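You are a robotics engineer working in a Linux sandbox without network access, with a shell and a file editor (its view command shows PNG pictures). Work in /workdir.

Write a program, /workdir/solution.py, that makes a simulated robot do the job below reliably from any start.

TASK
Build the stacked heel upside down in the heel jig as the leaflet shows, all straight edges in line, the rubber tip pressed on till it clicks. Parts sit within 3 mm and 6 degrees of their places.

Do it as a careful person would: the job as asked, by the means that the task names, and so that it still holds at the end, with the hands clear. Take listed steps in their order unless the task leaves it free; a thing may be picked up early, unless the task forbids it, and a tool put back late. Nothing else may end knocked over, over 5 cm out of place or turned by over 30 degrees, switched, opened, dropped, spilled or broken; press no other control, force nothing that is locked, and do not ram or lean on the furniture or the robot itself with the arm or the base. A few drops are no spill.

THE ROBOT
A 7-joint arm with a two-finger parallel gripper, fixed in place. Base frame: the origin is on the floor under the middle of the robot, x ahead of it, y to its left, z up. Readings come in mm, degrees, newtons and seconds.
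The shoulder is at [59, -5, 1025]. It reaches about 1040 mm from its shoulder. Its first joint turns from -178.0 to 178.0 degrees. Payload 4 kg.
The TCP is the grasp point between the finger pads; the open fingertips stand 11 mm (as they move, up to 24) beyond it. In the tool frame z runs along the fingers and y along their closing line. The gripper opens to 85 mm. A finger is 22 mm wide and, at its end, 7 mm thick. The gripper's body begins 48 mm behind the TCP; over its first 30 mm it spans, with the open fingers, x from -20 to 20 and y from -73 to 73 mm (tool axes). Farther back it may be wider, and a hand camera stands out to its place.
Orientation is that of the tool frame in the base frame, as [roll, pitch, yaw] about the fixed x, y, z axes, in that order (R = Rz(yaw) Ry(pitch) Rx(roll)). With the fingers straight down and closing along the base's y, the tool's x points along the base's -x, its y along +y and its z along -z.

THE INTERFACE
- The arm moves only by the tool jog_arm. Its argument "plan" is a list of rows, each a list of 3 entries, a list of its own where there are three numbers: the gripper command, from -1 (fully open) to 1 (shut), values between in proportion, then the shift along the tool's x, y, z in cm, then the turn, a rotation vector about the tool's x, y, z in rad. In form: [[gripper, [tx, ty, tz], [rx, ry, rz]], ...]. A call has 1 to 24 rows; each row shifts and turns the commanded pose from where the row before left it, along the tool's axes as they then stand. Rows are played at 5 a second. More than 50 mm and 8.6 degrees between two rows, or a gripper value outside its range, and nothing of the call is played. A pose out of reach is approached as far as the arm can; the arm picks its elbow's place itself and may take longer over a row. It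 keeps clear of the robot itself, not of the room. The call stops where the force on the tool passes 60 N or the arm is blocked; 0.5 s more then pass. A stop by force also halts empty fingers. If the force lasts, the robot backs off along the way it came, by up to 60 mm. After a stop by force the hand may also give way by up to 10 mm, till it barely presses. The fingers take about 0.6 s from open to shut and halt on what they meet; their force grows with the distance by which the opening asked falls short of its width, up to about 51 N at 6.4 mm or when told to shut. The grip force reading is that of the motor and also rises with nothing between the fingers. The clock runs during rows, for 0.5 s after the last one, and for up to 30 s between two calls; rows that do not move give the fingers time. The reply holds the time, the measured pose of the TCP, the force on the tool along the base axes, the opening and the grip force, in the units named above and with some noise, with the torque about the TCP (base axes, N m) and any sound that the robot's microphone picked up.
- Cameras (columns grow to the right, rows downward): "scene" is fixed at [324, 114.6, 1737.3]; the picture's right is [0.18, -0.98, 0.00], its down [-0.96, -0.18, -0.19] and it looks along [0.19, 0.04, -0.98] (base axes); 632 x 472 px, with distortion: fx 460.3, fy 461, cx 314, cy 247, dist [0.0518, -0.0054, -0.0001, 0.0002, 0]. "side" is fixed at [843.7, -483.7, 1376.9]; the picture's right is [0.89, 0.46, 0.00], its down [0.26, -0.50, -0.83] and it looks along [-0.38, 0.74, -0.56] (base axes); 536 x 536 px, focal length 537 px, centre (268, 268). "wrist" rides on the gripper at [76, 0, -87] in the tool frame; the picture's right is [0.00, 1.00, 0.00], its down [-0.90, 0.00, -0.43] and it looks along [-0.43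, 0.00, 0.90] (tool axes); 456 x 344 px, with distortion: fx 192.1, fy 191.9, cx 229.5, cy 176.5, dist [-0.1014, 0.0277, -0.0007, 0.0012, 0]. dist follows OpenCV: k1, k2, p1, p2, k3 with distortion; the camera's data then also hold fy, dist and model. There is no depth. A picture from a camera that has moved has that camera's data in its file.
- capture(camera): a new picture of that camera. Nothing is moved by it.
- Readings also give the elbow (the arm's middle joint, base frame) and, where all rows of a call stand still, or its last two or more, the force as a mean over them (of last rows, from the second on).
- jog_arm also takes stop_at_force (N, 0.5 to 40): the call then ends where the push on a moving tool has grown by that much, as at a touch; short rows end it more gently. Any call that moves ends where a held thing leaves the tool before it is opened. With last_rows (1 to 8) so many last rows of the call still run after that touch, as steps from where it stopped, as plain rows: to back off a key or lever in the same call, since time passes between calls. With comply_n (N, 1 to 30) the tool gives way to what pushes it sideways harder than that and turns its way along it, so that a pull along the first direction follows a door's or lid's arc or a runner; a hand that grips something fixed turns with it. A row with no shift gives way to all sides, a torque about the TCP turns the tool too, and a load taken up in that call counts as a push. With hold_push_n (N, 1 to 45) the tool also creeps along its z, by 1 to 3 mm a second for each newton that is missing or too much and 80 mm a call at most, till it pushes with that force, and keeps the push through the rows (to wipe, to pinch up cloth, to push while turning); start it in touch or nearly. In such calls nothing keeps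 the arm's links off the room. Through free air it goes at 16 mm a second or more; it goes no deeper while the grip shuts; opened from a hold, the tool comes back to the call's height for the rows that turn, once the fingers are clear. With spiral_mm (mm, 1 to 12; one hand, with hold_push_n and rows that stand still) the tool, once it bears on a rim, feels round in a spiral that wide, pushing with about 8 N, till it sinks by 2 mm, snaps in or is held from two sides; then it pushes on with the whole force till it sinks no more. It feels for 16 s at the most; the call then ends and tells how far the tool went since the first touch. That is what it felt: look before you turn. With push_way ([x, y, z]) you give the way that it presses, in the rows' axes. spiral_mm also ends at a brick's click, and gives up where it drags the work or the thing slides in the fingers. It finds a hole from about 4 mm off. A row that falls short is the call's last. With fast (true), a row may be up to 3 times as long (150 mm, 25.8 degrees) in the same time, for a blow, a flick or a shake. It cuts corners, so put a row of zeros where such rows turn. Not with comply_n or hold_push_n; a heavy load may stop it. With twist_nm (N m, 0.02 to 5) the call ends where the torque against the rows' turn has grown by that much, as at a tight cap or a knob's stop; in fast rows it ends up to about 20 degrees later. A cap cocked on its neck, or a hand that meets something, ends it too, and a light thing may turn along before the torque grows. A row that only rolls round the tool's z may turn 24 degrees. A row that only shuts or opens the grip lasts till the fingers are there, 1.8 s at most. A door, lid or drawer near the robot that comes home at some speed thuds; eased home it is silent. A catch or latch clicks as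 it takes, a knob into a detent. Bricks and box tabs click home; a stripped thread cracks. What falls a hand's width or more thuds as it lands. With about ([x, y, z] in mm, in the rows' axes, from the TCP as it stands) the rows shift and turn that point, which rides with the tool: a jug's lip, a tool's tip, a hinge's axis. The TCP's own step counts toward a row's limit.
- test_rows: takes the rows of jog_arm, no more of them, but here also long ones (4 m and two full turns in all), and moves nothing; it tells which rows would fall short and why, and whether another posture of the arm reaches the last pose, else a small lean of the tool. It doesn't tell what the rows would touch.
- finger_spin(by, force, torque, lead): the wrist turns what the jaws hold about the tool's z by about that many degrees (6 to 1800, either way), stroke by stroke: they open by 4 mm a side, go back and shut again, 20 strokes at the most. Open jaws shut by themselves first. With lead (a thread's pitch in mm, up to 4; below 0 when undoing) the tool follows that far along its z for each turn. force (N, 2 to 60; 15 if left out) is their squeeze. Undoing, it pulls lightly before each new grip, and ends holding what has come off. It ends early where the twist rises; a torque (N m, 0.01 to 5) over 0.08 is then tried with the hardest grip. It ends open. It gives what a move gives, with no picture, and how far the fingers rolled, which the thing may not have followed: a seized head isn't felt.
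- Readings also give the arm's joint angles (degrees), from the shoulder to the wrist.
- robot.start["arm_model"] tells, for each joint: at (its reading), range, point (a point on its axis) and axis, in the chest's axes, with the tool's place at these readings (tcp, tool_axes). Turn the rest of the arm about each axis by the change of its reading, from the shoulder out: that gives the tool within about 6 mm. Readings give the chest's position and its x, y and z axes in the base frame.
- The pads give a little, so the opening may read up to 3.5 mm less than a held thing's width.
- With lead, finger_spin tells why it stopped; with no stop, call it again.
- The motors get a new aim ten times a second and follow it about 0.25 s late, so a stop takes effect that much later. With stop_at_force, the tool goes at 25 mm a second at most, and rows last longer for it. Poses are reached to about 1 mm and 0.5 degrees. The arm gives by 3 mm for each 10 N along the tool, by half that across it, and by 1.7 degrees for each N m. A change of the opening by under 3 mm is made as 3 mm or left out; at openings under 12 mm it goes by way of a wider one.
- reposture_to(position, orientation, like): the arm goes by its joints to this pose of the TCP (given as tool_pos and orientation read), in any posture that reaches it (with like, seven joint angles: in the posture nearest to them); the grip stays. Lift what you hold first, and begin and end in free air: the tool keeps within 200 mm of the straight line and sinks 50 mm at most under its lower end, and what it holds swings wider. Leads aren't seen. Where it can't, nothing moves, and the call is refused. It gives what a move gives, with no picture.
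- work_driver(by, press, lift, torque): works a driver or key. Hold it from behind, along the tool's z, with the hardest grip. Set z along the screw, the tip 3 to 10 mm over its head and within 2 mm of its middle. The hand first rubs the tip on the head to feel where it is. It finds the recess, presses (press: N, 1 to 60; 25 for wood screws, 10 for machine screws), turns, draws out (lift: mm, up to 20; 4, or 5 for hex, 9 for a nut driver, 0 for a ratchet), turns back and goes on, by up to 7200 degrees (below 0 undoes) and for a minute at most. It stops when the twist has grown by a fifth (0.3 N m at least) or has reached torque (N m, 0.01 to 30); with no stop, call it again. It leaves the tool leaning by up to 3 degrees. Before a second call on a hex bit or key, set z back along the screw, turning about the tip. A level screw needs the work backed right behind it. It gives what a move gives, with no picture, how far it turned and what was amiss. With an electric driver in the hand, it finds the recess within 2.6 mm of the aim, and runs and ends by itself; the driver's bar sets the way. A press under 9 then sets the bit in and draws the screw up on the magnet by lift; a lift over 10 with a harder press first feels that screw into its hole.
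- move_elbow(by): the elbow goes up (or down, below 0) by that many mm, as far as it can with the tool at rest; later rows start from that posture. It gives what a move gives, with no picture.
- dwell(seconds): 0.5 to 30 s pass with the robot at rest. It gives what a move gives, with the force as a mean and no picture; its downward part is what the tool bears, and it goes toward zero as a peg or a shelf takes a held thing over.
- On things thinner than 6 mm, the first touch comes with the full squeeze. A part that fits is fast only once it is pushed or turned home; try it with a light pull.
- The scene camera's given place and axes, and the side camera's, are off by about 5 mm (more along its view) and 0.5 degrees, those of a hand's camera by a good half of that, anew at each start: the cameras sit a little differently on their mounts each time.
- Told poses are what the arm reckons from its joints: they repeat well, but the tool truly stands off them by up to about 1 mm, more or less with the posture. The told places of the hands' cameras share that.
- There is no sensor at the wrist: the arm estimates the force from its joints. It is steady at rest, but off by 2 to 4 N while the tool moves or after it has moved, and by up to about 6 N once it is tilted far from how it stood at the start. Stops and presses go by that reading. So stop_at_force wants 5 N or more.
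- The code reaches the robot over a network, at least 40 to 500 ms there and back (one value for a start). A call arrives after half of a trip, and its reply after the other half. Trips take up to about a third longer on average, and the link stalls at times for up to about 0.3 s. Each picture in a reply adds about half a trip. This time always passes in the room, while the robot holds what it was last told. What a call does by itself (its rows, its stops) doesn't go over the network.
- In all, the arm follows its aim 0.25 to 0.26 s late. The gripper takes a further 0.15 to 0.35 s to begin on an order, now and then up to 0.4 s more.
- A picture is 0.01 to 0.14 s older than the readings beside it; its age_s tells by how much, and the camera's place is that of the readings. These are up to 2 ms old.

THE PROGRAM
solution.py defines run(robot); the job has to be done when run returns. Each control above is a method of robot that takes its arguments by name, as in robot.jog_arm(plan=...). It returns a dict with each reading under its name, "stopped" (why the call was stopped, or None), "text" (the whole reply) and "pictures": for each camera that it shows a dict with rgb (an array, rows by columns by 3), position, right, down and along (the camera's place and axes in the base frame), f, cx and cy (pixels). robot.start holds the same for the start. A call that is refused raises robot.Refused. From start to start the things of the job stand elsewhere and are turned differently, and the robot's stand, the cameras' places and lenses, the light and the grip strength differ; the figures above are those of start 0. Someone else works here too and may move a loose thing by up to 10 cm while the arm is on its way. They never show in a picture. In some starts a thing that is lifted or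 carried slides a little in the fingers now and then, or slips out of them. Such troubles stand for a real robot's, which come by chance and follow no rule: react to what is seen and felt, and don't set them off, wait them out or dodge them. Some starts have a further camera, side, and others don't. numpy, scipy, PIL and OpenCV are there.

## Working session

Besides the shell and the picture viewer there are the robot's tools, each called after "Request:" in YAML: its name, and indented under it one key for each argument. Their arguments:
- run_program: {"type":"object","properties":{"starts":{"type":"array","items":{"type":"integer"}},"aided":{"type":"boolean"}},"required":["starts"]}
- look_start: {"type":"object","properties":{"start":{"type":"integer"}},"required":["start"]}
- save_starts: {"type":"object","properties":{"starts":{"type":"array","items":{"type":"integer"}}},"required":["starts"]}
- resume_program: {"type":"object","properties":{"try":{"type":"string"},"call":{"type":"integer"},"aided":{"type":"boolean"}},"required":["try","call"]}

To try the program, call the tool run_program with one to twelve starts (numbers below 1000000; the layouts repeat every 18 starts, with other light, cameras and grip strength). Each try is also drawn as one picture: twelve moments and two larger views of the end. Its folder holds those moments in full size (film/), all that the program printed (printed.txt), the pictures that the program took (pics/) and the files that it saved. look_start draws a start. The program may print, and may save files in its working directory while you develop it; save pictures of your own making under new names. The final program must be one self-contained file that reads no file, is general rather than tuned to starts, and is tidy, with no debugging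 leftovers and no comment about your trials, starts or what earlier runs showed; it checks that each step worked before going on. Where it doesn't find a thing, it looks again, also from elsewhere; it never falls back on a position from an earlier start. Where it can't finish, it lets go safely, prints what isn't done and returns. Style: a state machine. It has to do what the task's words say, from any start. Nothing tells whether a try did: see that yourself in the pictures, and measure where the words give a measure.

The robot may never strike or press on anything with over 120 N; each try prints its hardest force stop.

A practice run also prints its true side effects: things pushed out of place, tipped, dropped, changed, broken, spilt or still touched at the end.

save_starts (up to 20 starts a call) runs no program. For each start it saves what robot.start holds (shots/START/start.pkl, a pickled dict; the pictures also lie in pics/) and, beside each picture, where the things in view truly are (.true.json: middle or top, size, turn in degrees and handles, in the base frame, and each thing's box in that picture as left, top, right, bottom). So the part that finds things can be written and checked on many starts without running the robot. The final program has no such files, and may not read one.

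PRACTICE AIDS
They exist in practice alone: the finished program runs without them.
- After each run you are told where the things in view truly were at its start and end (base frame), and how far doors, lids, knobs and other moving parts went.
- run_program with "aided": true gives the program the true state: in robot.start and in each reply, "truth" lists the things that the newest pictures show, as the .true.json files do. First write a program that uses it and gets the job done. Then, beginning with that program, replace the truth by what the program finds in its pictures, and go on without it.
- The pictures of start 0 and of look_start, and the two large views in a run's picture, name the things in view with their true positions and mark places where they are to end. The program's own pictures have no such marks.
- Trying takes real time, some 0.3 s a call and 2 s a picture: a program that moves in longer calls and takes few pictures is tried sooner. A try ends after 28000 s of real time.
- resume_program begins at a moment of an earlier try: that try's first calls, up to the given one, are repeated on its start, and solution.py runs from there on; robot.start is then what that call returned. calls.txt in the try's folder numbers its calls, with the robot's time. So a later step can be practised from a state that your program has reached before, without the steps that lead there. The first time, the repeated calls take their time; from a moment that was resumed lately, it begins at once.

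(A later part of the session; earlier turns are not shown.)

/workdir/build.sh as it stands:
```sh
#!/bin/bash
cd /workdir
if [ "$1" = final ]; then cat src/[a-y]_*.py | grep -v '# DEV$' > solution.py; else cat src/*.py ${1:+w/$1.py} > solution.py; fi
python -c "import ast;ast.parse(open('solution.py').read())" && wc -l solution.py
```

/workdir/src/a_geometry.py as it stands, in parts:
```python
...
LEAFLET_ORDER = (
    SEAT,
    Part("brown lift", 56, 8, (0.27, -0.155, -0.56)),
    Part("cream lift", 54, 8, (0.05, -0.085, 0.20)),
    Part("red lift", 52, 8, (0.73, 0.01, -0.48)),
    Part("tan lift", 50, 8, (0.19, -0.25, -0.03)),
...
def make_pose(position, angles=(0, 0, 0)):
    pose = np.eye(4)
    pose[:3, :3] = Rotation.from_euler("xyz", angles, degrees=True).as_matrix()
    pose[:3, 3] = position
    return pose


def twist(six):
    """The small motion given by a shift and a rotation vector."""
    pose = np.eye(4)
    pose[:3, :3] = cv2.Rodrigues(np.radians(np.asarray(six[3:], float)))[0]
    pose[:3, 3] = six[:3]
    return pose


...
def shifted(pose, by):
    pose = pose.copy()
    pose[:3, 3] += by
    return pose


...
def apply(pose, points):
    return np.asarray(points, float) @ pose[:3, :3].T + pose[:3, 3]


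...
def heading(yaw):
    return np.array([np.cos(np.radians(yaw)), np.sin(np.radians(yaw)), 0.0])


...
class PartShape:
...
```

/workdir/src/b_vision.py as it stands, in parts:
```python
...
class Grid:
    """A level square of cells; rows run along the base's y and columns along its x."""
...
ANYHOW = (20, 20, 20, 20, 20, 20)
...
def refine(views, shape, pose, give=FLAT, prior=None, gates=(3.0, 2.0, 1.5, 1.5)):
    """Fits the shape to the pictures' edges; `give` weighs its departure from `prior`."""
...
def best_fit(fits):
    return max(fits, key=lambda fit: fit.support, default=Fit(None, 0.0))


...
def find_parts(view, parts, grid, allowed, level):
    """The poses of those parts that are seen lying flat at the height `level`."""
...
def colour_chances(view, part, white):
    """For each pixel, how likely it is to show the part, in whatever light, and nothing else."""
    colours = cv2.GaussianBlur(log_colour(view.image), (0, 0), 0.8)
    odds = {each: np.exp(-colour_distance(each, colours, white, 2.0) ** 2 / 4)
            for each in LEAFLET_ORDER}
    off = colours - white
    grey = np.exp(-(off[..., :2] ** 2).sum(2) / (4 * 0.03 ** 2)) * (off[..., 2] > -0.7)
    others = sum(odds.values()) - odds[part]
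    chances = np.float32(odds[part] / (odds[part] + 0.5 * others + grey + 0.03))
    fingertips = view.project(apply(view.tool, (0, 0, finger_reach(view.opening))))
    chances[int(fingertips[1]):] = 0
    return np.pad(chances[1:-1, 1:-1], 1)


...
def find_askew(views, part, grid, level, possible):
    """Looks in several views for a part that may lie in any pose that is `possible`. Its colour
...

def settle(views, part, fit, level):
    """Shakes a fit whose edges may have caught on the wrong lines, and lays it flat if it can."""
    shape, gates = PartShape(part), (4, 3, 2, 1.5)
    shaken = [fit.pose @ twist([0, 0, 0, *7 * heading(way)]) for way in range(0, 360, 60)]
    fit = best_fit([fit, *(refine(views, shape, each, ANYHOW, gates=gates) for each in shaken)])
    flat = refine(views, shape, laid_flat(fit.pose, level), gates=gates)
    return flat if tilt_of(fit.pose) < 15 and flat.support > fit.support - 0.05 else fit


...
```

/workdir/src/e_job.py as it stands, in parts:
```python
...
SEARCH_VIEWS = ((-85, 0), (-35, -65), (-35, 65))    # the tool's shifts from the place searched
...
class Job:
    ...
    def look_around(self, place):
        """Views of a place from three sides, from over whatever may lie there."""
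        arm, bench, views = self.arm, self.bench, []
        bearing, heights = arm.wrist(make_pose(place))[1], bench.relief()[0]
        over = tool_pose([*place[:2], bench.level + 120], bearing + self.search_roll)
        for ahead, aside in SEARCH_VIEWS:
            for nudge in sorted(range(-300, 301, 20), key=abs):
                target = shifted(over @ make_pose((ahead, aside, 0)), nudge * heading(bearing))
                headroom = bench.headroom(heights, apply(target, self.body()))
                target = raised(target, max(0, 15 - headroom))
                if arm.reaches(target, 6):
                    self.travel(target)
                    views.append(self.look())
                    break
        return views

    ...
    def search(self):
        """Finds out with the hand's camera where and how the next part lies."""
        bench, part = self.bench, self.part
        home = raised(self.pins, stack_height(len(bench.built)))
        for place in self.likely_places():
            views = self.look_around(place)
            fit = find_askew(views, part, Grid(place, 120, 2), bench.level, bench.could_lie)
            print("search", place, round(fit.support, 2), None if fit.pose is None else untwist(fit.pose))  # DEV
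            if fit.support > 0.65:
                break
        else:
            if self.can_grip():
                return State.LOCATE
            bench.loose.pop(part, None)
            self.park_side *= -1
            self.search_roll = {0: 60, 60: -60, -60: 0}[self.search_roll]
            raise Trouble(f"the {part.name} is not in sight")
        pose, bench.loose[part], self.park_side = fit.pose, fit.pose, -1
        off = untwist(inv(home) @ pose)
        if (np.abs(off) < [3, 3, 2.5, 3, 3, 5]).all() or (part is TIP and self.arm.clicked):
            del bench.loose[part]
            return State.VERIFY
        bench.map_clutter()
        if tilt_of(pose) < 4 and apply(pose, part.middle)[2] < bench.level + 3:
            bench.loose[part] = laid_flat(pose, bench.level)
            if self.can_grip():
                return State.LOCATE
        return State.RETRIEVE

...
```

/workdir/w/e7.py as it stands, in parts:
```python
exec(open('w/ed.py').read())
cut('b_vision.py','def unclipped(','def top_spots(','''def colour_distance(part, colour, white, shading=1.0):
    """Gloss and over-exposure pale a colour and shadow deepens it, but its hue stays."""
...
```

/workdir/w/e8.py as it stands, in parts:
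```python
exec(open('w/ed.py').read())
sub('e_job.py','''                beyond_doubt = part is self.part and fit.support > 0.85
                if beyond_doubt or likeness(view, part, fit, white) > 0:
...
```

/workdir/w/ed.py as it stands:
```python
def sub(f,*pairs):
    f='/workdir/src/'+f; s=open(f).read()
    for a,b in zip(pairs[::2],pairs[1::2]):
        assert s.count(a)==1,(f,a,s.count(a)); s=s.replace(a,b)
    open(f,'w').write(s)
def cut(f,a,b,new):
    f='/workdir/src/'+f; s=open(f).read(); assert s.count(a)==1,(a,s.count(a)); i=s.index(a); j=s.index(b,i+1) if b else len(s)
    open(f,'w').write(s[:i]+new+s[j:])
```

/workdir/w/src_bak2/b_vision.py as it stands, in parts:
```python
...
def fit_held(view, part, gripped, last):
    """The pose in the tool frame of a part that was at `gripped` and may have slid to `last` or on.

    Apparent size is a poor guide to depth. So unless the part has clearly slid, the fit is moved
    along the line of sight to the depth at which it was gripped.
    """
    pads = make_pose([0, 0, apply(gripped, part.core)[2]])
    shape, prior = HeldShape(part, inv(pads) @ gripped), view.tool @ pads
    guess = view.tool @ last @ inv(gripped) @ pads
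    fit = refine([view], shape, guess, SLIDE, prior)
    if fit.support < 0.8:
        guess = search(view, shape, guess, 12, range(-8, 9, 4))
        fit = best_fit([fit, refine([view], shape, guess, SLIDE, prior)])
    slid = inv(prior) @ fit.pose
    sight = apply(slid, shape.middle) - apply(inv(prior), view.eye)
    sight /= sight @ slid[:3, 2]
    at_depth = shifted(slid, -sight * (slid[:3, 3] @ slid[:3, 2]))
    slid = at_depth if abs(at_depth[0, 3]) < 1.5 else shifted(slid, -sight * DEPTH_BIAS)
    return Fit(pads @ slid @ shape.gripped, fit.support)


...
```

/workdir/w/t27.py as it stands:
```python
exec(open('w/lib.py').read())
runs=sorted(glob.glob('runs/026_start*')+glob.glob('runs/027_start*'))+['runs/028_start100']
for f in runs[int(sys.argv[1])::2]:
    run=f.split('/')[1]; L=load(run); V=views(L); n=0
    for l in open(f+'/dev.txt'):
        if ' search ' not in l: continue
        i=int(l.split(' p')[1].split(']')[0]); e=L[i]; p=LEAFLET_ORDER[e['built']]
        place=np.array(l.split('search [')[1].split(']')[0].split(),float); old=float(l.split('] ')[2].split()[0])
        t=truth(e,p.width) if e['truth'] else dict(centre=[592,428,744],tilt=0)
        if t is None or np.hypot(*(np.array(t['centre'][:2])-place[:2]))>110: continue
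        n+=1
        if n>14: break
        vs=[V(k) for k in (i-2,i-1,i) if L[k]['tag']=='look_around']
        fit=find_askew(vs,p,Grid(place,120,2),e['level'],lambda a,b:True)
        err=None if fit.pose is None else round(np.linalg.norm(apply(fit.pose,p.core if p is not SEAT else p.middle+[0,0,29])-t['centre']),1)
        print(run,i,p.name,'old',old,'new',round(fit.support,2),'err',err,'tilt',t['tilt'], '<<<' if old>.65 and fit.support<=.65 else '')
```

View /workdir/w/a.png

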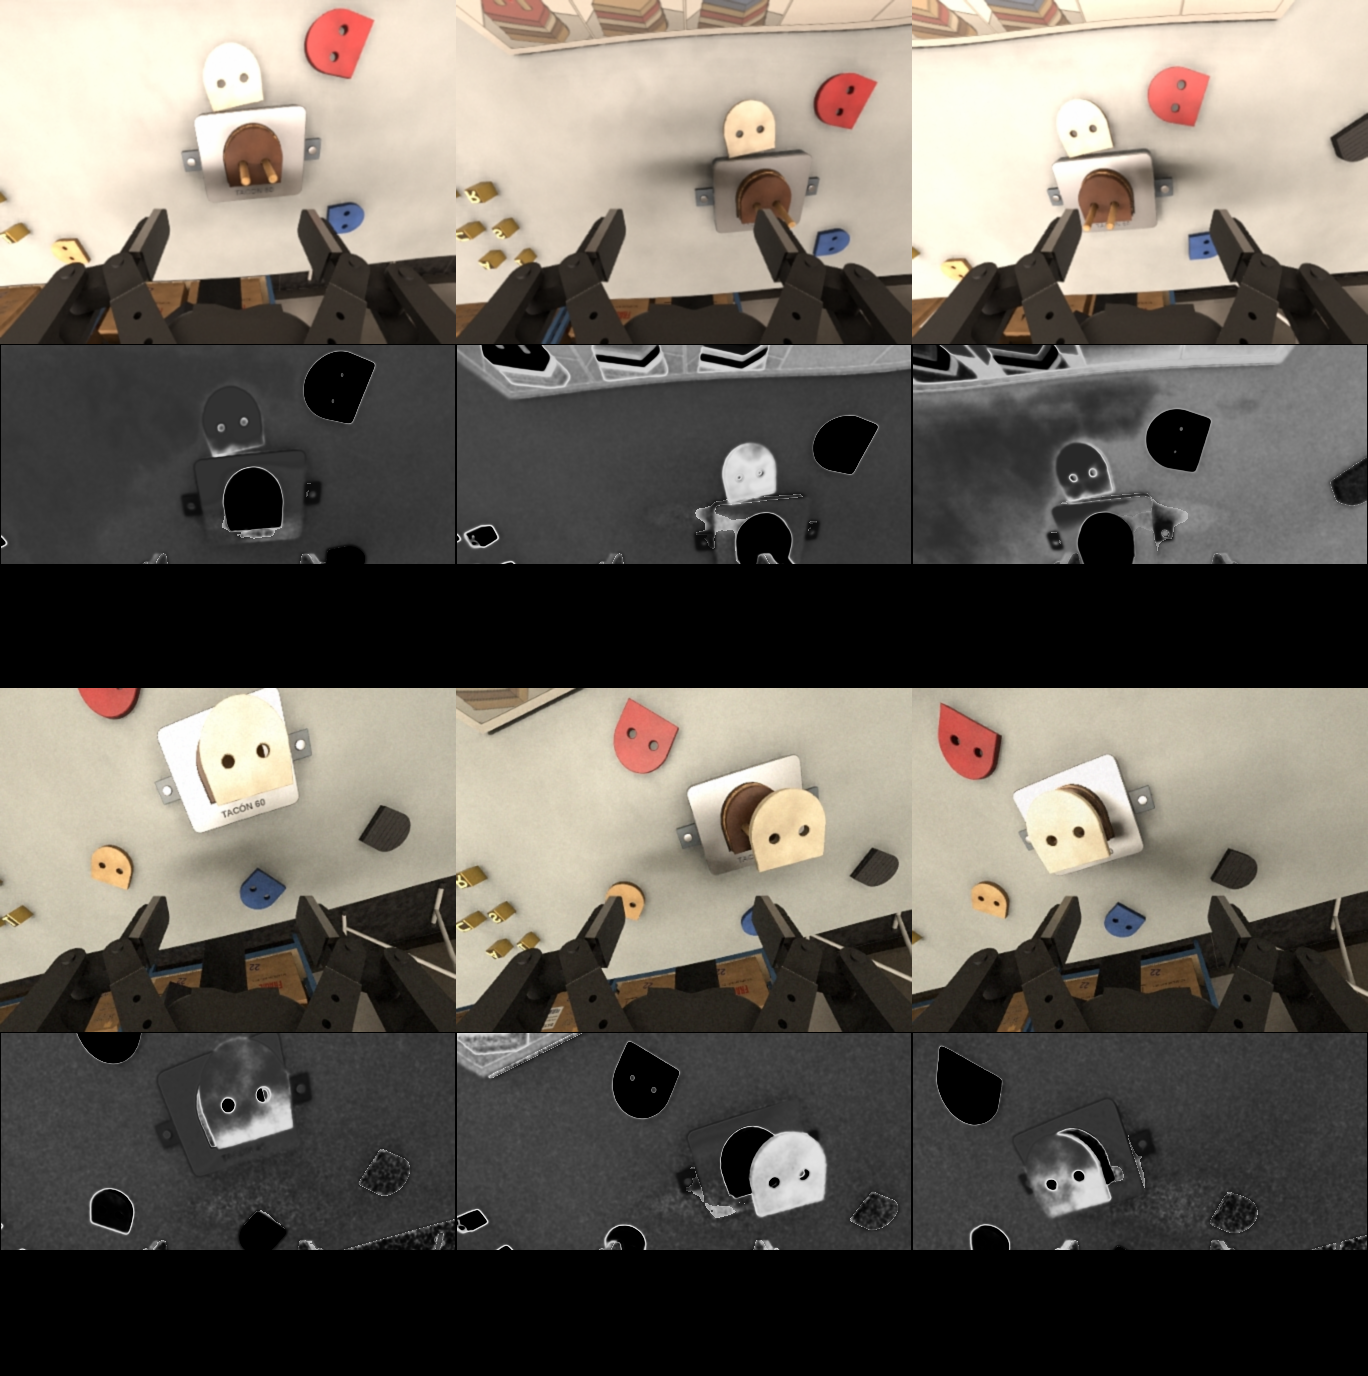

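```bash
cd /workdir && cat > w/e9.py <<'EOF'
exec(open('w/ed.py').read())
sub('b_vision.py','''    grey = np.exp(-(off[..., :2] ** 2).sum(2) / (4 * 0.03 ** 2)) * (off[..., 2] > -0.7)
''','''    grey = np.exp(-(off[..., :2] ** 2).sum(2) / (4 * 0.03 ** 2))
    grey *= np.interp(off[..., 2], (-0.71, -0.7, 0.08, 0.2), (0, 1, 1, 0.1))
''','''def settle(views,''','''def find_level(views, part, grid, levels, possible):
    """Looks for a part that lies about level at one of these heights. This goes by its outline,
    and so also works where the pictures are too bright to show its colour well."""
    fits = [refine(views, PartShape(part), pose, ANYHOW, gates=(4, 3, 2, 1.5))
            for view, level in itertools.product(views, levels)
            for pose in find_parts(view, [part], grid, True, level).values()]
    return best_fit(fit for fit in fits if fit.support > 0.75 and possible(part, fit.pose))


def settle(views,''')
sub('e_job.py','''            views = self.look_around(place)
            fit = find_askew(views, part, Grid(place, 120, 2), bench.level, bench.could_lie)
''','''            views, grid = self.look_around(place), Grid(place, 120, 2)
            fit = find_askew(views, part, grid, bench.level, bench.could_lie)
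            if fit.support <= 0.65:
                levels = (bench.level, home[2, 3], self.pins[2, 3] + self.rim)
                fit = find_level(views, part, grid, levels, bench.could_lie)
''')
EOF
python w/e9.py; python - <<'EOF'
s=open('/workdir/w/t27.py').read()
s=s.replace("        n+=1\n","        if p is not LEAFLET_ORDER[2]: continue\n        n+=1\n").replace("        err=None","        t0=time.time(); f2=find_level(vs,p,Grid(place,120,2),(e['level'],e['level']+12+22,e['level']+70),lambda a,b:True); t0=time.time()-t0\n        err=None").replace("'err',err,","'err',err,'level',round(f2.support,2),None if f2.pose is None else round(np.linalg.norm(apply(f2.pose,p.core)-t['centre']),1),round(t0,1),")
open('/workdir/w/t27b.py','w').write(s)
EOF
(python w/t27b.py 0 > w/o0.txt & python w/t27b.py 1 > w/o1.txt; wait); cat w/o0.txt w/o1.txt
```

```text
026_start1 60 cream lift old 0.91 new 0.91 err 0.6 level 0.95 0.7 4.8 tilt 180 
026_start1 98 cream lift old 0.42 new 0.9 err 1.4 level 0.9 1.4 4.5 tilt 180 
026_start1 104 cream lift old 0.0 new 0.67 err 218.9 level 0.94 1.5 4.7 tilt 180 
026_start1 120 cream lift old 0.94 new 0.94 err 1.1 level 0.94 1.1 4.7 tilt 180 
026_start1 124 cream lift old 0.95 new 0.95 err 0.8 level 0.94 1.0 5.3 tilt 180 
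026_start6 109 cream lift old 0.91 new 0.91 err 0.8 level 0.0 None 4.6 tilt 180 
026_start6 113 cream lift old 0.98 new 0.98 err 1.2 level 0.98 1.4 4.8 tilt 180 
026_start8 44 cream lift old 0.94 new 0.95 err 0.3 level 0.95 0.6 5.5 tilt 0 
028_start100 25 cream lift old 0.93 new 0.0 err None level 0.93 1.0 4.5 tilt 0 <<<
028_start100 30 cream lift old 0.93 new 0.57 err 43.3 level 0.93 1.0 4.5 tilt 0 <<<
028_start100 35 cream lift old 0.93 new 0.93 err 0.8 level 0.94 1.2 4.4 tilt 0 
028_start100 40 cream lift old 0.93 new 0.45 err 22.3 level 0.93 1.1 4.6 tilt 0 <<<
028_start100 45 cream lift old 0.94 new 0.94 err 0.9 level 0.94 1.1 4.5 tilt 0 
028_start100 50 cream lift old 0.93 new 0.52 err 34.3 level 0.94 1.0 4.5 tilt 0 <<<
028_start100 55 cream lift old 0.94 new 0.0 err None level 0.94 0.9 4.7 tilt 0 <<<
028_start100 61 cream lift old 0.84 new 0.52 err 31.5 level 0.84 0.9 4.5 tilt 0 <<<
028_start100 66 cream lift old 0.95 new 0.0 err None level 0.95 0.8 4.3 tilt 0 <<<
028_start100 71 cream lift old 0.0 new 0.49 err 38.7 level 0.86 0.8 4.3 tilt 0 
028_start100 74 cream lift old 0.4 new 0.0 err None level 0.87 0.9 4.6 tilt 0 
028_start100 95 cream lift old 0.92 new 0.53 err 31.0 level 0.92 1.2 4.9 tilt 0 <<<
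028_start100 100 cream lift old 0.94 new 0.0 err None level 0.94 0.8 5.0 tilt 0 <<<
028_start100 106 cream lift old 0.93 new 0.93 err 0.8 level 0.94 1.0 4.7 tilt 0 
026_start11 48 cream lift old 0.98 new 0.98 err 0.7 level 0.98 1.0 4.6 tilt 0 
026_start7 50 cream lift old 0.97 new 0.97 err 0.6 level 0.97 1.1 5.2 tilt 180 
026_start9 51 cream lift old 0.87 new 0.87 err 0.6 level 0.0 None 4.9 tilt 59 
026_start9 55 cream lift old 0.93 new 0.93 err 1.3 level 0.93 1.4 5.0 tilt 0 
```

```bash
cd /workdir && cat > w/e10.py <<'EOF'
exec(open('w/ed.py').read())
sub('e_job.py','''            if fit.support <= 0.65:
                levels = (bench.level, home[2, 3], self.pins[2, 3] + self.rim)
                fit = find_level(views, part, grid, levels, bench.could_lie)
''','''            if fit.support < 0.8:
                levels = (bench.level, home[2, 3], self.pins[2, 3] + self.rim)
                fit = best_fit([fit, find_level(views, part, grid, levels, bench.could_lie)])
''')
EOF
python w/e10.py; ./build.sh
```

```text
1959 solution.py
```

Request:
run_program:
  starts: [100,112,113,114,115,116,117,118,119,120,121,122]

```text
start 100: the program ran to its end; ended at 537 s after 327 calls; force stops 0; side effects: none; picture: runs/029_start100/film.png
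truly, at the start (base frame, mm): heel seat middle [346.0, 353.0, 769.0], turned 142.0 degrees; heel lift middle [544.0, 501.0, 744.0], turned -102.0 degrees; heel lift middle [592.0, 428.0, 744.0], turned -37.0 degrees; heel lift middle [675.0, 374.0, 744.0], turned 27.0 degrees; heel lift middle [245.0, 477.0, 744.0], turned 47.0 degrees; heel lift middle [559.0, 201.0, 744.0], turned -133.0 degrees; rubber heel tip middle [778.0, 178.0, 745.0], turned 172.0 degrees
truly, at the end (base frame, mm): heel seat middle [549.0, 366.0, 781.0], turned -45.0 degrees; heel lift middle [549.0, 365.0, 770.0], turned -45.0 degrees; heel lift middle [548.0, 365.0, 778.0], turned -45.0 degrees; heel lift middle [547.0, 364.0, 786.0], turned -45.0 degrees; heel lift middle [547.0, 363.0, 794.0], turned -45.0 degrees; heel lift middle [546.0, 362.0, 802.0], turned -45.0 degrees; rubber heel tip middle [545.0, 362.0, 812.0], turned -45.0 degrees
[528 p58] The rubber tip has clicked home.
[537 p58] The heel is built.

start 112: the program ran to its end; ended at 539 s after 328 calls; force stops 0; side effects: none; picture: runs/029_start112/film.png
truly, at the start (base frame, mm): heel seat middle [512.0, 155.0, 769.0], turned -42.0 degrees; heel lift middle [632.0, 365.0, 744.0], turned 47.0 degrees; heel lift middle [394.0, 350.0, 744.0], turned 29.0 degrees; heel lift middle [743.0, 20.0, 744.0], turned 164.0 degrees; heel lift middle [482.0, 251.0, 744.0], turned -106.0 degrees; heel lift middle [737.0, 251.0, 744.0], turned 137.0 degrees; rubber heel tip middle [835.0, 203.0, 745.0], turned 26.0 degrees; letter t type middle [276.0, 445.0, 752.0], turned -35.0 degrees; letter s type middle [318.0, 488.0, 752.0], turned -40.0 degrees; letter r type middle [361.0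, 530.0, 752.0], turned 131.0 degrees; letter a type middle [233.0, 488.0, 752.0], turned 135.0 degrees; letter u type middle [276.0, 530.0, 752.0], turned -130.0 degrees; letter e type middle [318.0, 573.0, 752.0], turned 45.0 degrees; thumb nut middle [375.0, 601.0, 747.0], turned -135.0 degrees
truly, at the end (base frame, mm): heel seat middle [585.0, 260.0, 781.0], turned -45.0 degrees; heel lift middle [585.0, 259.0, 770.0], turned -45.0 degrees; heel lift middle [583.0, 259.0, 778.0], turned -45.0 degrees; heel lift middle [582.0, 258.0, 786.0], turned -45.0 degrees; heel lift middle [582.0, 257.0, 794.0], turned -45.0 degrees; heel lift middle [581.0, 257.0, 802.0], turned -45.0 degrees; rubber heel tip middle [581.0, 255.0, 812.0], turned -45.0 degrees
[531 p57] The rubber tip has clicked home.
[539 p57] The heel is built.

start 113: the program ran to its end; ended at 430 s after 317 calls; force stops 0; side effects: none; picture: runs/029_start113/film.png
truly, at the start (base frame, mm): heel seat middle [490.0, 355.0, 769.0], turned -52.0 degrees; heel lift middle [706.0, 7.0, 744.0], turned 141.0 degrees; heel lift middle [355.0, 145.0, 744.0], turned 73.0 degrees; heel lift middle [578.0, 220.0, 744.0], turned -179.0 degrees; heel lift middle [295.0, 385.0, 744.0], turned -135.0 degrees; heel lift middle [401.0, 404.0, 744.0], turned 138.0 degrees; rubber heel tip middle [515.0, 69.0, 745.0], turned -102.0 degrees; leaflet middle [646.0, 438.0, 873.0], turned -49.0 degrees; letter r type middle [254.0, 495.0, 752.0], turned 131.0 degrees; letter s type middle [212.0, 453.0, 752.0], turned -40.0 degrees; letter t type middle [170.0, 410.0, 752.0], turned -35.0 degrees; thumb nut middle [269.0, 566.0, 747.0], turned -135.0 degrees; letter e type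 middle [212.0, 537.0, 752.0], turned 45.0 degrees; letter u type middle [170.0, 495.0, 752.0], turned -130.0 degrees
truly, at the end (base frame, mm): heel seat middle [479.0, 225.0, 781.0], turned -45.0 degrees; heel lift middle [478.0, 224.0, 770.0], turned -45.0 degrees; heel lift middle [477.0, 223.0, 778.0], turned -45.0 degrees; heel lift middle [477.0, 223.0, 786.0], turned -45.0 degrees; heel lift middle [476.0, 221.0, 794.0], turned -45.0 degrees; heel lift middle [475.0, 221.0, 802.0], turned -45.0 degrees; rubber heel tip middle [474.0, 220.0, 812.0], turned -46.0 degrees
[297 p40] PLACE: the part slipped out of the fingers.
[424 p57] The rubber tip has clicked home.
[430 p57] The heel is built.

start 114: the program ran to its end; ended at 480 s after 346 calls; force stops 0; side effects: none; picture: runs/029_start114/film.png
truly, at the start (base frame, mm): heel seat middle [426.0, 173.0, 769.0], turned 125.0 degrees; heel lift middle [744.0, 149.0, 744.0], turned -172.0 degrees; heel lift middle [527.0, 361.0, 744.0], turned -160.0 degrees; heel lift middle [585.0, 133.0, 744.0], turned -29.0 degrees; heel lift middle [288.0, 396.0, 744.0], turned 168.0 degrees; heel lift middle [413.0, 416.0, 744.0], turned 6.0 degrees; rubber heel tip middle [619.0, 272.0, 745.0], turned 134.0 degrees; letter t type middle [205.0, 445.0, 752.0], turned -35.0 degrees; letter a type middle [163.0, 488.0, 752.0], turned 135.0 degrees; letter s type middle [247.0, 488.0, 752.0], turned -40.0 degrees; letter u type middle [205.0, 530.0, 752.0], turned -130.0 degrees; letter r type middle [290.0, 530.0, 752.0], turned 131.0 degrees; letter e type middle [247.0, 573.0, 752.0], turned 45.0 degrees; thumb nut middle [304.0, 601.0, 747.0], turned -135.0 degrees; type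 chase middle [80.0, 659.0, 760.0], turned -45.0 degrees; locking bar middle [168.0, 748.0, 744.0], turned -45.0 degrees
truly, at the end (base frame, mm): heel seat middle [514.0, 259.0, 781.0], turned -45.0 degrees; heel lift middle [514.0, 259.0, 770.0], turned -45.0 degrees; heel lift middle [513.0, 258.0, 778.0], turned -45.0 degrees; heel lift middle [512.0, 257.0, 786.0], turned -43.0 degrees; heel lift middle [512.0, 257.0, 794.0], turned -47.0 degrees; heel lift middle [511.0, 255.0, 802.0], turned -45.0 degrees; rubber heel tip middle [510.0, 255.0, 812.0], turned -45.0 degrees
[154 p21] VERIFY: the brown lift is not on the stack.
[473 p63] The rubber tip has clicked home.
[480 p63] The heel is built.

start 115: the program ran to its end; ended at 381 s after 308 calls; force stops 0; side effects: none; picture: runs/029_start115/film.png
truly, at the start (base frame, mm): heel seat middle [586.0, 308.0, 769.0], turned -4.0 degrees; heel lift middle [460.0, 292.0, 744.0], turned -52.0 degrees; heel lift middle [445.0, 154.0, 744.0], turned -42.0 degrees; heel lift middle [723.0, 9.0, 744.0], turned -30.0 degrees; heel lift middle [426.0, 457.0, 744.0], turned 126.0 degrees; heel lift middle [595.0, -27.0, 744.0], turned 160.0 degrees; rubber heel tip middle [621.0, 91.0, 745.0], turned -15.0 degrees
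truly, at the end (base frame, mm): heel seat middle [550.0, 224.0, 781.0], turned -45.0 degrees; heel lift middle [550.0, 223.0, 770.0], turned -45.0 degrees; heel lift middle [549.0, 223.0, 778.0], turned -45.0 degrees; heel lift middle [548.0, 222.0, 786.0], turned -45.0 degrees; heel lift middle [547.0, 221.0, 794.0], turned -46.0 degrees; heel lift middle [546.0, 220.0, 802.0], turned -43.0 degrees; rubber heel tip middle [546.0, 220.0, 812.0], turned -45.0 degrees
[374 p56] The rubber tip has clicked home.
[381 p56] The heel is built.

start 116: the program ran to its end; ended at 440 s after 314 calls; force stops 0; side effects: none; picture: runs/029_start116/film.png
truly, at the start (base frame, mm): heel seat middle [411.0, 305.0, 769.0], turned 8.0 degrees; heel lift middle [627.0, 343.0, 744.0], turned -149.0 degrees; heel lift middle [463.0, 496.0, 744.0], turned -134.0 degrees; heel lift middle [715.0, 215.0, 744.0], turned 118.0 degrees; heel lift middle [348.0, 239.0, 744.0], turned -41.0 degrees; heel lift middle [552.0, 91.0, 744.0], turned -126.0 degrees; rubber heel tip middle [676.0, 35.0, 745.0], turned -139.0 degrees
truly, at the end (base frame, mm): heel seat middle [585.0, 260.0, 781.0], turned -45.0 degrees; heel lift middle [585.0, 259.0, 770.0], turned -45.0 degrees; heel lift middle [584.0, 258.0, 778.0], turned -45.0 degrees; heel lift middle [583.0, 258.0, 786.0], turned -45.0 degrees; heel lift middle [583.0, 257.0, 794.0], turned -45.0 degrees; heel lift middle [581.0, 256.0, 802.0], turned -45.0 degrees; rubber heel tip middle [581.0, 255.0, 812.0], turned -45.0 degrees
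[300 p40] PLACE: the part slipped out of the fingers.
[432 p58] The rubber tip has clicked home.
[440 p58] The heel is built.

start 117: the program ran to its end; ended at 583 s after 405 calls; force stops 0; side effects: none; picture: runs/029_start117/film.png
truly, at the start (base frame, mm): heel seat middle [154.0, 442.0, 769.0], turned -145.0 degrees; heel lift middle [174.0, 326.0, 744.0], turned 85.0 degrees; heel lift middle [472.0, 415.0, 744.0], turned -41.0 degrees; heel lift middle [293.0, 131.0, 744.0], turned -129.0 degrees; heel lift middle [410.0, 140.0, 744.0], turned -115.0 degrees; heel lift middle [681.0, 149.0, 744.0], turned 7.0 degrees; rubber heel tip middle [526.0, 231.0, 745.0], turned -26.0 degrees
truly, at the end (base frame, mm): heel seat middle [408.0, 295.0, 781.0], turned -45.0 degrees; heel lift middle [408.0, 295.0, 770.0], turned -45.0 degrees; heel lift middle [407.0, 294.0, 778.0], turned -45.0 degrees; heel lift middle [406.0, 293.0, 786.0], turned -45.0 degrees; heel lift middle [406.0, 292.0, 794.0], turned -45.0 degrees; heel lift middle [405.0, 292.0, 802.0], turned -45.0 degrees; rubber heel tip middle [404.0, 291.0, 812.0], turned -45.0 degrees
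[78 p10] PLACE: the part slipped out of the fingers.
[364 p46] PICK: the tan lift is no longer between the fingers.
[575 p74] The rubber tip has clicked home.
[583 p74] The heel is built.

start 118: the program ran to its end; ended at 510 s after 347 calls; force stops 0; side effects: none; picture: runs/029_start118/film.png
truly, at the start (base frame, mm): heel seat middle [346.0, 353.0, 769.0], turned 142.0 degrees; heel lift middle [544.0, 501.0, 744.0], turned -102.0 degrees; heel lift middle [592.0, 428.0, 744.0], turned -37.0 degrees; heel lift middle [675.0, 374.0, 744.0], turned 27.0 degrees; heel lift middle [245.0, 477.0, 744.0], turned 47.0 degrees; heel lift middle [559.0, 201.0, 744.0], turned -133.0 degrees; rubber heel tip middle [778.0, 178.0, 745.0], turned 172.0 degrees; leaflet middle [713.0, 567.0, 873.0], turned -48.0 degrees; letter t type middle [240.0, 552.0, 752.0], turned -35.0 degrees
truly, at the end (base frame, mm): heel seat middle [550.0, 366.0, 781.0], turned -45.0 degrees; heel lift middle [549.0, 365.0, 770.0], turned -45.0 degrees; heel lift middle [548.0, 365.0, 778.0], turned -45.0 degrees; heel lift middle [547.0, 364.0, 786.0], turned -45.0 degrees; heel lift middle [546.0, 363.0, 794.0], turned -47.0 degrees; heel lift middle [546.0, 362.0, 802.0], turned -43.0 degrees; rubber heel tip middle [545.0, 362.0, 812.0], turned -45.0 degrees
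[502 p60] The rubber tip has clicked home.
[510 p60] The heel is built.

start 119: the program ran to its end; ended at 569 s after 423 calls; force stops 0; side effects: none; picture: runs/029_start119/film.png
truly, at the start (base frame, mm): heel seat middle [453.0, 496.0, 769.0], turned -35.0 degrees; heel lift middle [560.0, 55.0, 744.0], turned -98.0 degrees; heel lift middle [357.0, 240.0, 744.0], turned 7.0 degrees; heel lift middle [871.0, 10.0, 744.0], turned -59.0 degrees; heel lift middle [678.0, 233.0, 744.0], turned 105.0 degrees; heel lift middle [484.0, 336.0, 744.0], turned -159.0 degrees; rubber heel tip middle [674.0, -100.0, 745.0], turned -145.0 degrees; letter t type middle [240.0, 410.0, 752.0], turned -35.0 degrees; letter s type middle [283.0, 453.0, 752.0], turned -40.0 degrees
truly, at the end (base frame, mm): heel seat middle [550.0, 224.0, 781.0], turned -45.0 degrees; heel lift middle [549.0, 224.0, 770.0], turned -45.0 degrees; heel lift middle [548.0, 223.0, 778.0], turned -45.0 degrees; heel lift middle [547.0, 222.0, 786.0], turned -45.0 degrees; heel lift middle [546.0, 221.0, 794.0], turned -45.0 degrees; heel lift middle [546.0, 221.0, 802.0], turned -45.0 degrees; rubber heel tip middle [545.0, 220.0, 812.0], turned -46.0 degrees
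[213 p31] PICK: the red lift is no longer between the fingers.
[561 p88] The rubber tip has clicked home.
[569 p88] The heel is built.

start 120: the program ran to its end; ended at 525 s after 315 calls; force stops 0; side effects: none; picture: runs/029_start120/film.png
truly, at the start (base frame, mm): heel seat middle [594.0, 144.0, 769.0], turned 170.0 degrees; heel lift middle [505.0, 102.0, 744.0], turned -60.0 degrees; heel lift middle [466.0, 405.0, 744.0], turned 62.0 degrees; heel lift middle [449.0, 200.0, 744.0], turned -131.0 degrees; heel lift middle [288.0, 333.0, 744.0], turned 96.0 degrees; heel lift middle [785.0, 243.0, 744.0], turned -10.0 degrees; rubber heel tip middle [699.0, 6.0, 745.0], turned 156.0 degrees
truly, at the end (base frame, mm): heel seat middle [514.0, 259.0, 781.0], turned -45.0 degrees; heel lift middle [514.0, 259.0, 770.0], turned -45.0 degrees; heel lift middle [513.0, 259.0, 778.0], turned -44.0 degrees; heel lift middle [512.0, 258.0, 786.0], turned -45.0 degrees; heel lift middle [512.0, 257.0, 794.0], turned -45.0 degrees; heel lift middle [511.0, 256.0, 802.0], turned -45.0 degrees; rubber heel tip middle [510.0, 255.0, 812.0], turned -45.0 degrees
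[516 p57] The rubber tip has clicked home.
[525 p57] The heel is built.

start 121: the program ran to its end; ended at 529 s after 334 calls; force stops 0; side effects: none; picture: runs/029_start121/film.png
truly, at the start (base frame, mm): heel seat middle [768.0, 280.0, 769.0], turned -139.0 degrees; heel lift middle [634.0, 62.0, 744.0], turned -156.0 degrees; heel lift middle [431.0, 310.0, 744.0], turned -88.0 degrees; heel lift middle [911.0, 154.0, 744.0], turned 103.0 degrees; heel lift middle [571.0, 445.0, 744.0], turned -4.0 degrees; heel lift middle [583.0, 154.0, 744.0], turned -64.0 degrees; rubber heel tip middle [512.0, 234.0, 745.0], turned 140.0 degrees; letter a type middle [304.0, 488.0, 752.0], turned 135.0 degrees; letter t type middle [346.0, 446.0, 752.0], turned -35.0 degrees; letter u type middle [346.0, 530.0, 752.0], turned -130.0 degrees; letter s type middle [389.0, 488.0, 752.0], turned -40.0 degrees; letter e type middle [389.0, 573.0, 752.0], turned 45.0 degrees; letter r type middle [431.0, 530.0, 752.0], turned 131.0 degrees; type chase middle [221.0, 659.0, 760.0], turned -45.0 degrees; thumb nut middle [445.0, 601.0, 747.0], turned -135.0 degrees; locking bar middle [310.0, 748.0, 744.0], turned -45.0 degrees
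truly, at the end (base frame, mm): heel seat middle [656.0, 259.0, 781.0], turned -45.0 degrees; heel lift middle [655.0, 258.0, 770.0], turned -46.0 degrees; heel lift middle [654.0, 258.0, 778.0], turned -46.0 degrees; heel lift middle [654.0, 258.0, 786.0], turned -45.0 degrees; heel lift middle [653.0, 257.0, 794.0], turned -47.0 degrees; heel lift middle [652.0, 256.0, 802.0], turned -45.0 degrees; rubber heel tip middle [652.0, 255.0, 812.0], turned -45.0 degrees
[520 p58] The rubber tip has clicked home.
[529 p58] The heel is built.

start 122: the program ran to its end; ended at 373 s after 283 calls; force stops 0; side effects: none; picture: runs/029_start122/film.png
truly, at the start (base frame, mm): heel seat middle [400.0, 365.0, 769.0], turned 103.0 degrees; heel lift middle [610.0, 101.0, 744.0], turned -79.0 degrees; heel lift middle [578.0, 323.0, 744.0], turned 179.0 degrees; heel lift middle [418.0, 191.0, 744.0], turned -44.0 degrees; heel lift middle [323.0, 289.0, 744.0], turned 45.0 degrees; heel lift middle [647.0, 224.0, 744.0], turned 81.0 degrees; rubber heel tip middle [510.0, 24.0, 745.0], turned 129.0 degrees; letter t type middle [205.0, 446.0, 752.0], turned -35.0 degrees; letter s type middle [247.0, 488.0, 752.0], turned -40.0 degrees; letter r type middle [290.0, 530.0, 752.0], turned 131.0 degrees; letter a type middle [163.0, 488.0, 752.0], turned 135.0 degrees; letter u type middle [205.0, 530.0, 752.0], turned -130.0 degrees; letter e type middle [247.0, 573.0, 752.0], turned 45.0 degrees; thumb nut middle [304.0, 601.0, 747.0], turned -135.0 degrees
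truly, at the end (base frame, mm): heel seat middle [514.0, 259.0, 781.0], turned -45.0 degrees; heel lift middle [514.0, 259.0, 770.0], turned -45.0 degrees; heel lift middle [513.0, 258.0, 778.0], turned -45.0 degrees; heel lift middle [512.0, 258.0, 786.0], turned -45.0 degrees; heel lift middle [512.0, 257.0, 794.0], turned -43.0 degrees; heel lift middle [510.0, 256.0, 802.0], turned -46.0 degrees; rubber heel tip middle [510.0, 255.0, 812.0], turned -45.0 degrees
[365 p51] The rubber tip has clicked home.
[373 p51] The heel is built.
```

```bash
cd /workdir && grep -B12 -A14 "VERIFY" runs/029_start114/dev.txt | cut -c1-170; echo; grep -c entry runs/02[89]*/dev.txt | tr '\n' ' '; echo; sed -n '/red lift is in place/,$p' runs/029_start119/dev.txt | grep -v " line " | cut -c1-150 | head -90; grep -l EXC runs/02[89]*/dev.txt
```

```text
[117 p16] grasp 225 0 12 True
[123 p16] ground False -0.19
[125 p17] pre [-0.55 -0.04  0.31 -0.1   0.1   0.55]
[129 p18] shut 66.9 67.0 [-0.78  0.68  0.    0.    0.   -0.16] 0.91
[136 p19] held [-0.04  0.06 -0.    0.07 -0.07  0.23] 0.83
[136 p19] top [-1.11 -1.84  0.27] 0.53 [ 0.25 -0.26 -0.31] 0.8 heel seat
[136 p19] pins [ 0.17 -0.33 -0.04] 0.44 [ 0.24  0.28 -0.08]
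[140 p20] held [-0.03  0.06 -0.    0.06 -0.06 -0.1 ] 0.84
[140 p20] line [ 0.28  0.37 -0.39  0.44 -0.22 -0.3 ]
[144 p20] entry [-0. -0.] [-0.13 -0.48 52.26 -0.4   0.15 -0.25] [-0.8, 3.0, -0.4]
[148 p20] down [-0.2   0.1  14.36 -0.11  0.16 -0.25] home 14 [-1.8, 2.6, 3.1]
[154 p21] top [ 0.14 -0.98  0.34] 0.39 [ 0.24 -0.12 -0.71] 1.1 brown lift
[154 p21] VERIFY: the brown lift is not on the stack.
[177 p25] search [510.15 254.9  738.96] 0.71 [511.49 254.28 765.33   1.02  -0.23 -45.05]
[184 p26] top [0.8  1.35 3.28] 0.62 [ 0.24 -0.11 -0.55] 1.0 brown lift
[184 p26] pins [ 1.19  0.42 -0.21] 0.89 [ 0.96 -0.07 -0.2 ]
[184 p26] The brown lift is in place.
[194 p27] grasp 0 0 12 True
[201 p27] ground True -0.33
[203 p28] pre [-0.05 -0.33  0.05  0.1   0.2  -0.06]
[207 p29] shut 55.9 56.0 [ 0.95 -0.17  0.    0.    0.   -0.13] 0.91
[218 p30] held [-0.07 -0.02  0.    0.   -0.15  0.49] 0.91
[218 p30] top [ 0.68  0.61 -0.07] 0.9 [ 0.29 -0.19 -1.04] 1.9 brown lift
[218 p30] pins [ 0.94 -0.16 -0.35] 0.68 [ 0.61 -0.12 -0.29]
[221 p31] held [ 1.51 -0.03  5.53 -0.    0.14 -0.39] 0.88
[221 p31] line [ 2.52  0.42  5.23 -0.02  0.15 -0.87]
[223 p32] held [ 0.93  0.03  4.74 -0.    0.77 -0.49] 0.86

runs/028_start100/dev.txt:2 runs/028_start101/dev.txt:7 runs/028_start102/dev.txt:11 runs/028_start103/dev.txt:7 runs/028_start104/dev.txt:7 runs/028_start105/dev.txt:7 runs/028_start106/dev.txt:8 runs/028_start107/dev.txt:9 runs/028_start108/dev.txt:10 runs/028_start109/dev.txt:7 runs/028_start110/dev.txt:7 runs/028_start111/dev.txt:7 runs/029_start100/dev.txt:7 runs/029_start112/dev.txt:7 runs/029_start113/dev.txt:7 runs/029_start114/dev.txt:10 runs/029_start115/dev.txt:10 runs/029_start116/dev.txt:7 runs/029_start117/dev.txt:7 runs/029_start118/dev.txt:9 runs/029_start119/dev.txt:9 runs/029_start120/dev.txt:8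 runs/029_start121/dev.txt:8 runs/029_start122/dev.txt:7 
[406 p68] The red lift is in place.
[412 p69] grasp 270 0 12 True
[419 p69] ground True 0.46
[421 p70] pre [-0.13  0.18 -1.02  0.   -0.1  -0.39]
[425 p71] shut 50.0 50.0 [ 1.15 -0.1   0.    0.    0.    0.13] 0.93
[433 p72] held [-0.04  0.03 -0.01  0.39 -0.   -0.46] 0.91
[433 p72] top [ 0.5  -0.89  0.15] 0.71 [ 0.65  0.01 -0.59] 1.0 red lift
[433 p72] pins [ 0.    1.39 -0.12] 0.7 [-0.07  1.66 -0.13]
[436 p73] held [-0.08  0.1   0.   -0.13  0.   -0.2 ] 0.91
[441 p73] entry [-0. -0.] [ 1.06 -0.13 52.24 -0.16 -0.15 -0.03] [-1.2, -0.2, 0.8]
[444 p73] down [ 1.23  0.37 38.44 -0.15 -0.05  0.07] home 38 [-1.9, -1.1, 6.3]
[449 p74] top [ 0.2 -1.1 -0. ] 0.68 [ 0.21 -0.28 -0.18] 0.6 tan lift
[449 p74] pins [-0.76  0.59 -0.12] 0.63 [-0.45  1.37 -0.12]
[449 p74] The tan lift is in place.
[455 p75] grasp 90 0 12 True
[461 p75] ground True 0.61
[463 p76] pre [ 0.92 -0.25 -0.91  0.   -0.1  -0.25]
[467 p77] shut 47.9 48.0 [ 0.51 -0.19  0.    0.    0.   -0.26] 0.9
[474 p78] held [-0.16 -0.08  0.    0.16  0.    0.25] 0.89
[474 p78] top [ 0.62  0.37 -0.55] 0.9 [ 0.2  -0.26 -0.22] 0.7 tan lift
[474 p78] pins [-0.01  1.77 -0.2 ] 0.85 [-0.05  1.24 -0.19]
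[478 p79] held [-0.24 -0.04 -0.01 -0.49 -0.    0.33] 0.93
[483 p79] entry [0. 0.] [ 0.25 -0.27 52.63 -0.11 -0.19 -0.24] [-0.9, 1.0, 0.7]
[485 p79] down [ 0.53  0.09 46.33 -0.11  0.01 -0.14] home 46 [-1.8, -0.1, 6.6]
[490 p80] top [ 0.17  0.34 -0.43] 0.91 [-0.15  0.34 -0.55] 0.6 blue lift
[490 p80] pins [ 0.13  1.57 -0.33] 0.78 [ 0.09  1.06 -0.3 ]
[490 p80] The blue lift is in place.
[496 p81] holes 1.0 57
[497 p81] grasp 90 0 12 True
[503 p81] ground True 0.11
[505 p82] pre [-0.51  0.06 -0.25  0.2  -0.    0.28]
[510 p83] shut 44.0 46.0 [-0.16 -0.65  0.    0.    0.   -3.12] 0.76
[516 p84] held [-0.1   0.23  0.   -0.72 -0.04  2.53] 0.9
[516 p84] top [-0.16  0.52 -0.4 ] 0.89 [-0.16  0.34 -0.57] 0.7 blue lift
[516 p84] pins [-0.06  1.6  -0.22] 0.85 [-0.02  1.05 -0.23]
[520 p85] held [-0.18  0.2  -0.01  1.3   0.07  3.12] 0.81
[522 p86] held [-0.15  0.15 -0.01  1.58  0.08  3.09] 0.85
[529 p86] entry [0. 0.] [ 0.77  0.22 55.47  0.54 -0.15 -0.15] [-2.2, -0.3, 8.8]
[531 p86] press 15 56.75 [-3.0, -1.6, 14.1] False
[533 p86] press 25 56.45 [-7.1, -2.9, 25.4] False
[534 p86] press 35 53.2 [-8.7, -3.9, 34.8] False
[536 p86] press 45 52.94 [-12.0, -5.8, 45.5] False
[544 p87] top [0.59 0.69 0.5 ] 0.64 [ 0.05 -0.01 -1.11] 0.3 rubber tip
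[553 p87] press 15 65.5 [-6.2, -2.4, 15.8] False
[554 p87] press 25 65.3 [-7.7, -4.3, 24.3] False
[554 p87]    ! {'heard': 'snap'} [544.7, 221.3, 840.0] 0.0 [16.0, 43.2, -14.8, 84.4, 12.7, 54.0, 10.3]
[556 p87] press 35 64.3 [-11.1, -4.8, 37.0] True
[556 p87] proud 0.3 True
[561 p88] top [ 0.4   0.05 -0.34] 0.77 [ 0.04 -0.01 -1.1 ] 0.2 rubber tip
[561 p88] The rubber tip has clicked home.
[569 p88] The heel is built.
```

View /workdir/runs/029_start114/film.png

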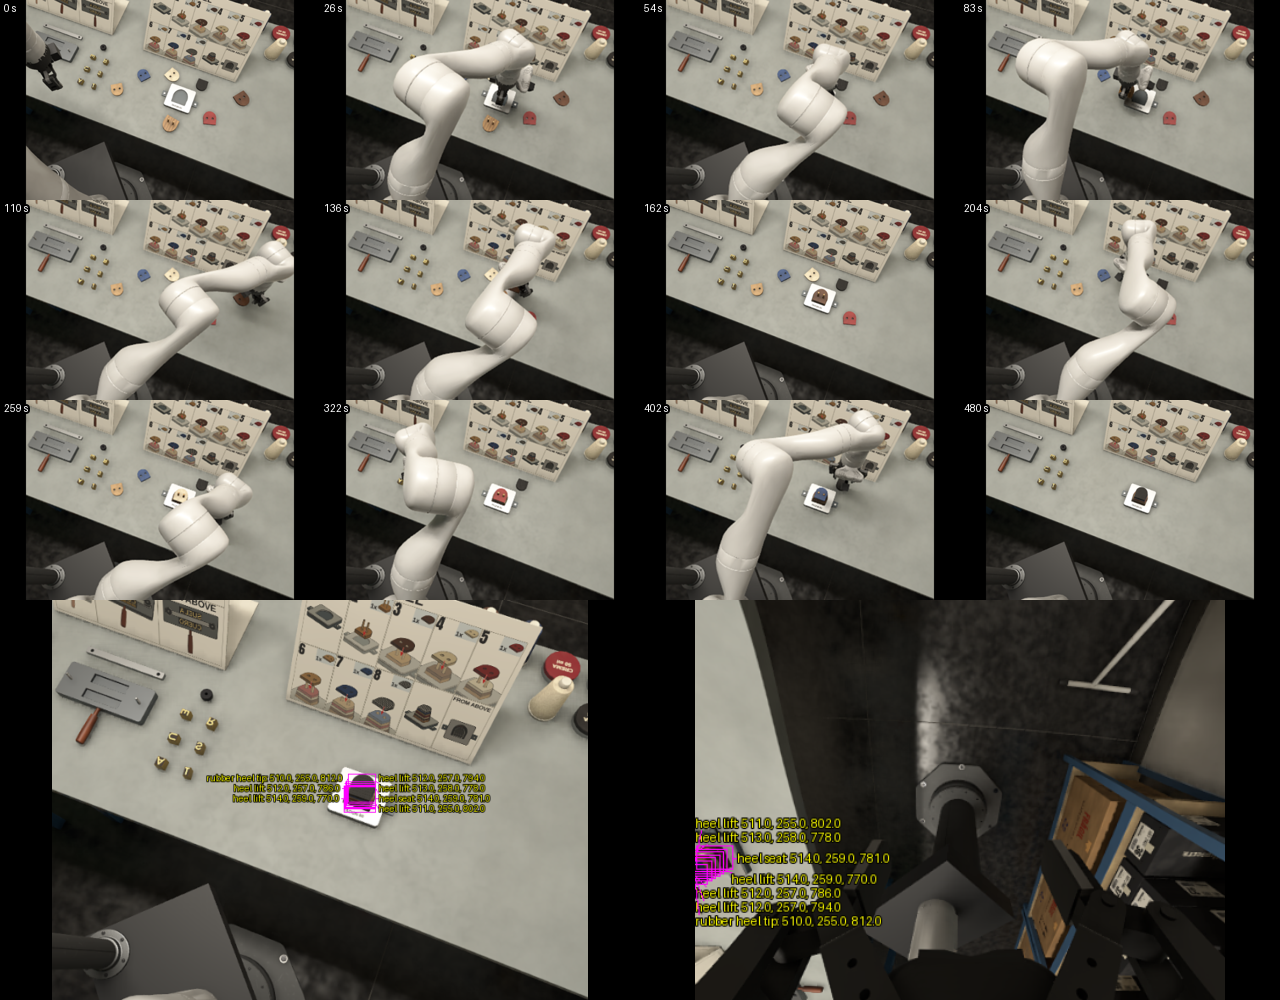

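```bash
cd /workdir && sed -n '/cream lift is in place/,/red lift is in place/p' runs/029_start119/dev.txt | grep -v " line " | cut -c1-190 | head -70
```

```text
[196 p29] The cream lift is in place.
[204 p30] grasp 90 24 12 False
[210 p30] ground True 0.25
[213 p31] PICK: the red lift is no longer between the fingers.
[236 p35] search [942.28  56.05 739.46] 0.0 None
[246 p38] search [867.63   9.32 739.46] 0.0 None
[259 p41] search [543.85 220.18 739.46] 0.0 None
[271 p44] search [466.07 142.39 739.46] 0.0 None
[283 p47] search [621.63 297.96 739.46] 0.0 None
[296 p50] search [324.64 283.81 739.46] 0.0 None
[308 p53] search [480.2  439.38 739.46] 0.0 None
[322 p56] search [607.49   0.98 739.46] 0.0 None
[335 p59] search [763.05 156.54 739.46] 0.0 None
[344 p60] grasp 90 48 12 False
[350 p60] ground True 0.34
[352 p61] pre [ 0.38  1.12 -0.54  1.28  0.   -0.98]
[357 p62] shut 52.0 52.0 [-0.94  0.07  0.    0.    0.   -0.63] 0.85
[364 p62] set [670.6, 18.6, 762.5] [-45.2, 67.8, -46.9, 105.8, 12.4, -6.9, 56.0] stopped in row 10: the force on the tool changed by as much as was asked; the commanded pose now lies on the 
[372 p63] grasp 90 0 12 True
[378 p63] ground False 0.42
[380 p64] pre [ 0.41 -0.58  0.51 -0.1   0.1  -0.  ]
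[384 p65] shut 52.0 52.0 [-0.63  0.03  0.    0.    0.   -0.03] 0.92
[389 p66] held [-0.1  -0.05  0.01 -0.38  0.    0.15] 0.92
[389 p66] top [ 0.29  1.42 -0.77] 0.86 [ 0.08 -0.11  0.11] 0.7 cream lift
[389 p66] pins [-0.42  1.18  0.03] 0.7 [-0.37  0.58 -0.  ]
[392 p67] held [-0.11  0.02  0.01 -0.29  0.    0.13] 0.92
[397 p67] entry [0. 0.] [ 0.91  0.23 52.54  0.22 -0.04 -0.07] [-1.2, 0.5, 0.9]
[400 p67] down [ 1.05  0.33 29.74  0.12 -0.04 -0.07] home 30 [-1.4, -0.9, 6.8]
[406 p68] top [ 0.42  0.84 -0.09] 0.91 [ 0.66  0.01 -0.53] 0.8 red lift
[406 p68] pins [-0.22  1.71 -0.17] 0.89 [-0.24  1.1  -0.15]
[406 p68] The red lift is in place.
```

```bash
cd /workdir && cat > w/e11.py <<'EOF'
exec(open('w/ed.py').read())
sub('e_job.py','''        for ahead, aside in SEARCH_VIEWS:
            for nudge in sorted(range(-300, 301, 20), key=abs):
                target = shifted(over @ make_pose((ahead, aside, 0)), nudge * heading(bearing))
''','''        makeshifts = sorted(itertools.product(range(-300, 301, 20), (0, 20, 40)),
                            key=lambda each: abs(each[0]) + 2 * each[1])
        for ahead, aside in SEARCH_VIEWS:
            for nudge, lean in makeshifts:      # for places too near or too far for the arm
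                target = shifted(over @ twist([ahead, aside, 0, 0, lean, 0]), nudge * heading(bearing))
''','''                target = shifted(over @ twist([ahead, aside, 0, 0, lean, 0]), nudge * heading(bearing))
''','''                target = over @ twist([ahead, aside, 0, 0, lean, 0])
                target = shifted(target, nudge * heading(bearing))
''')
EOF
python w/e11.py; ./build.sh
```

```text
1962 solution.py
```

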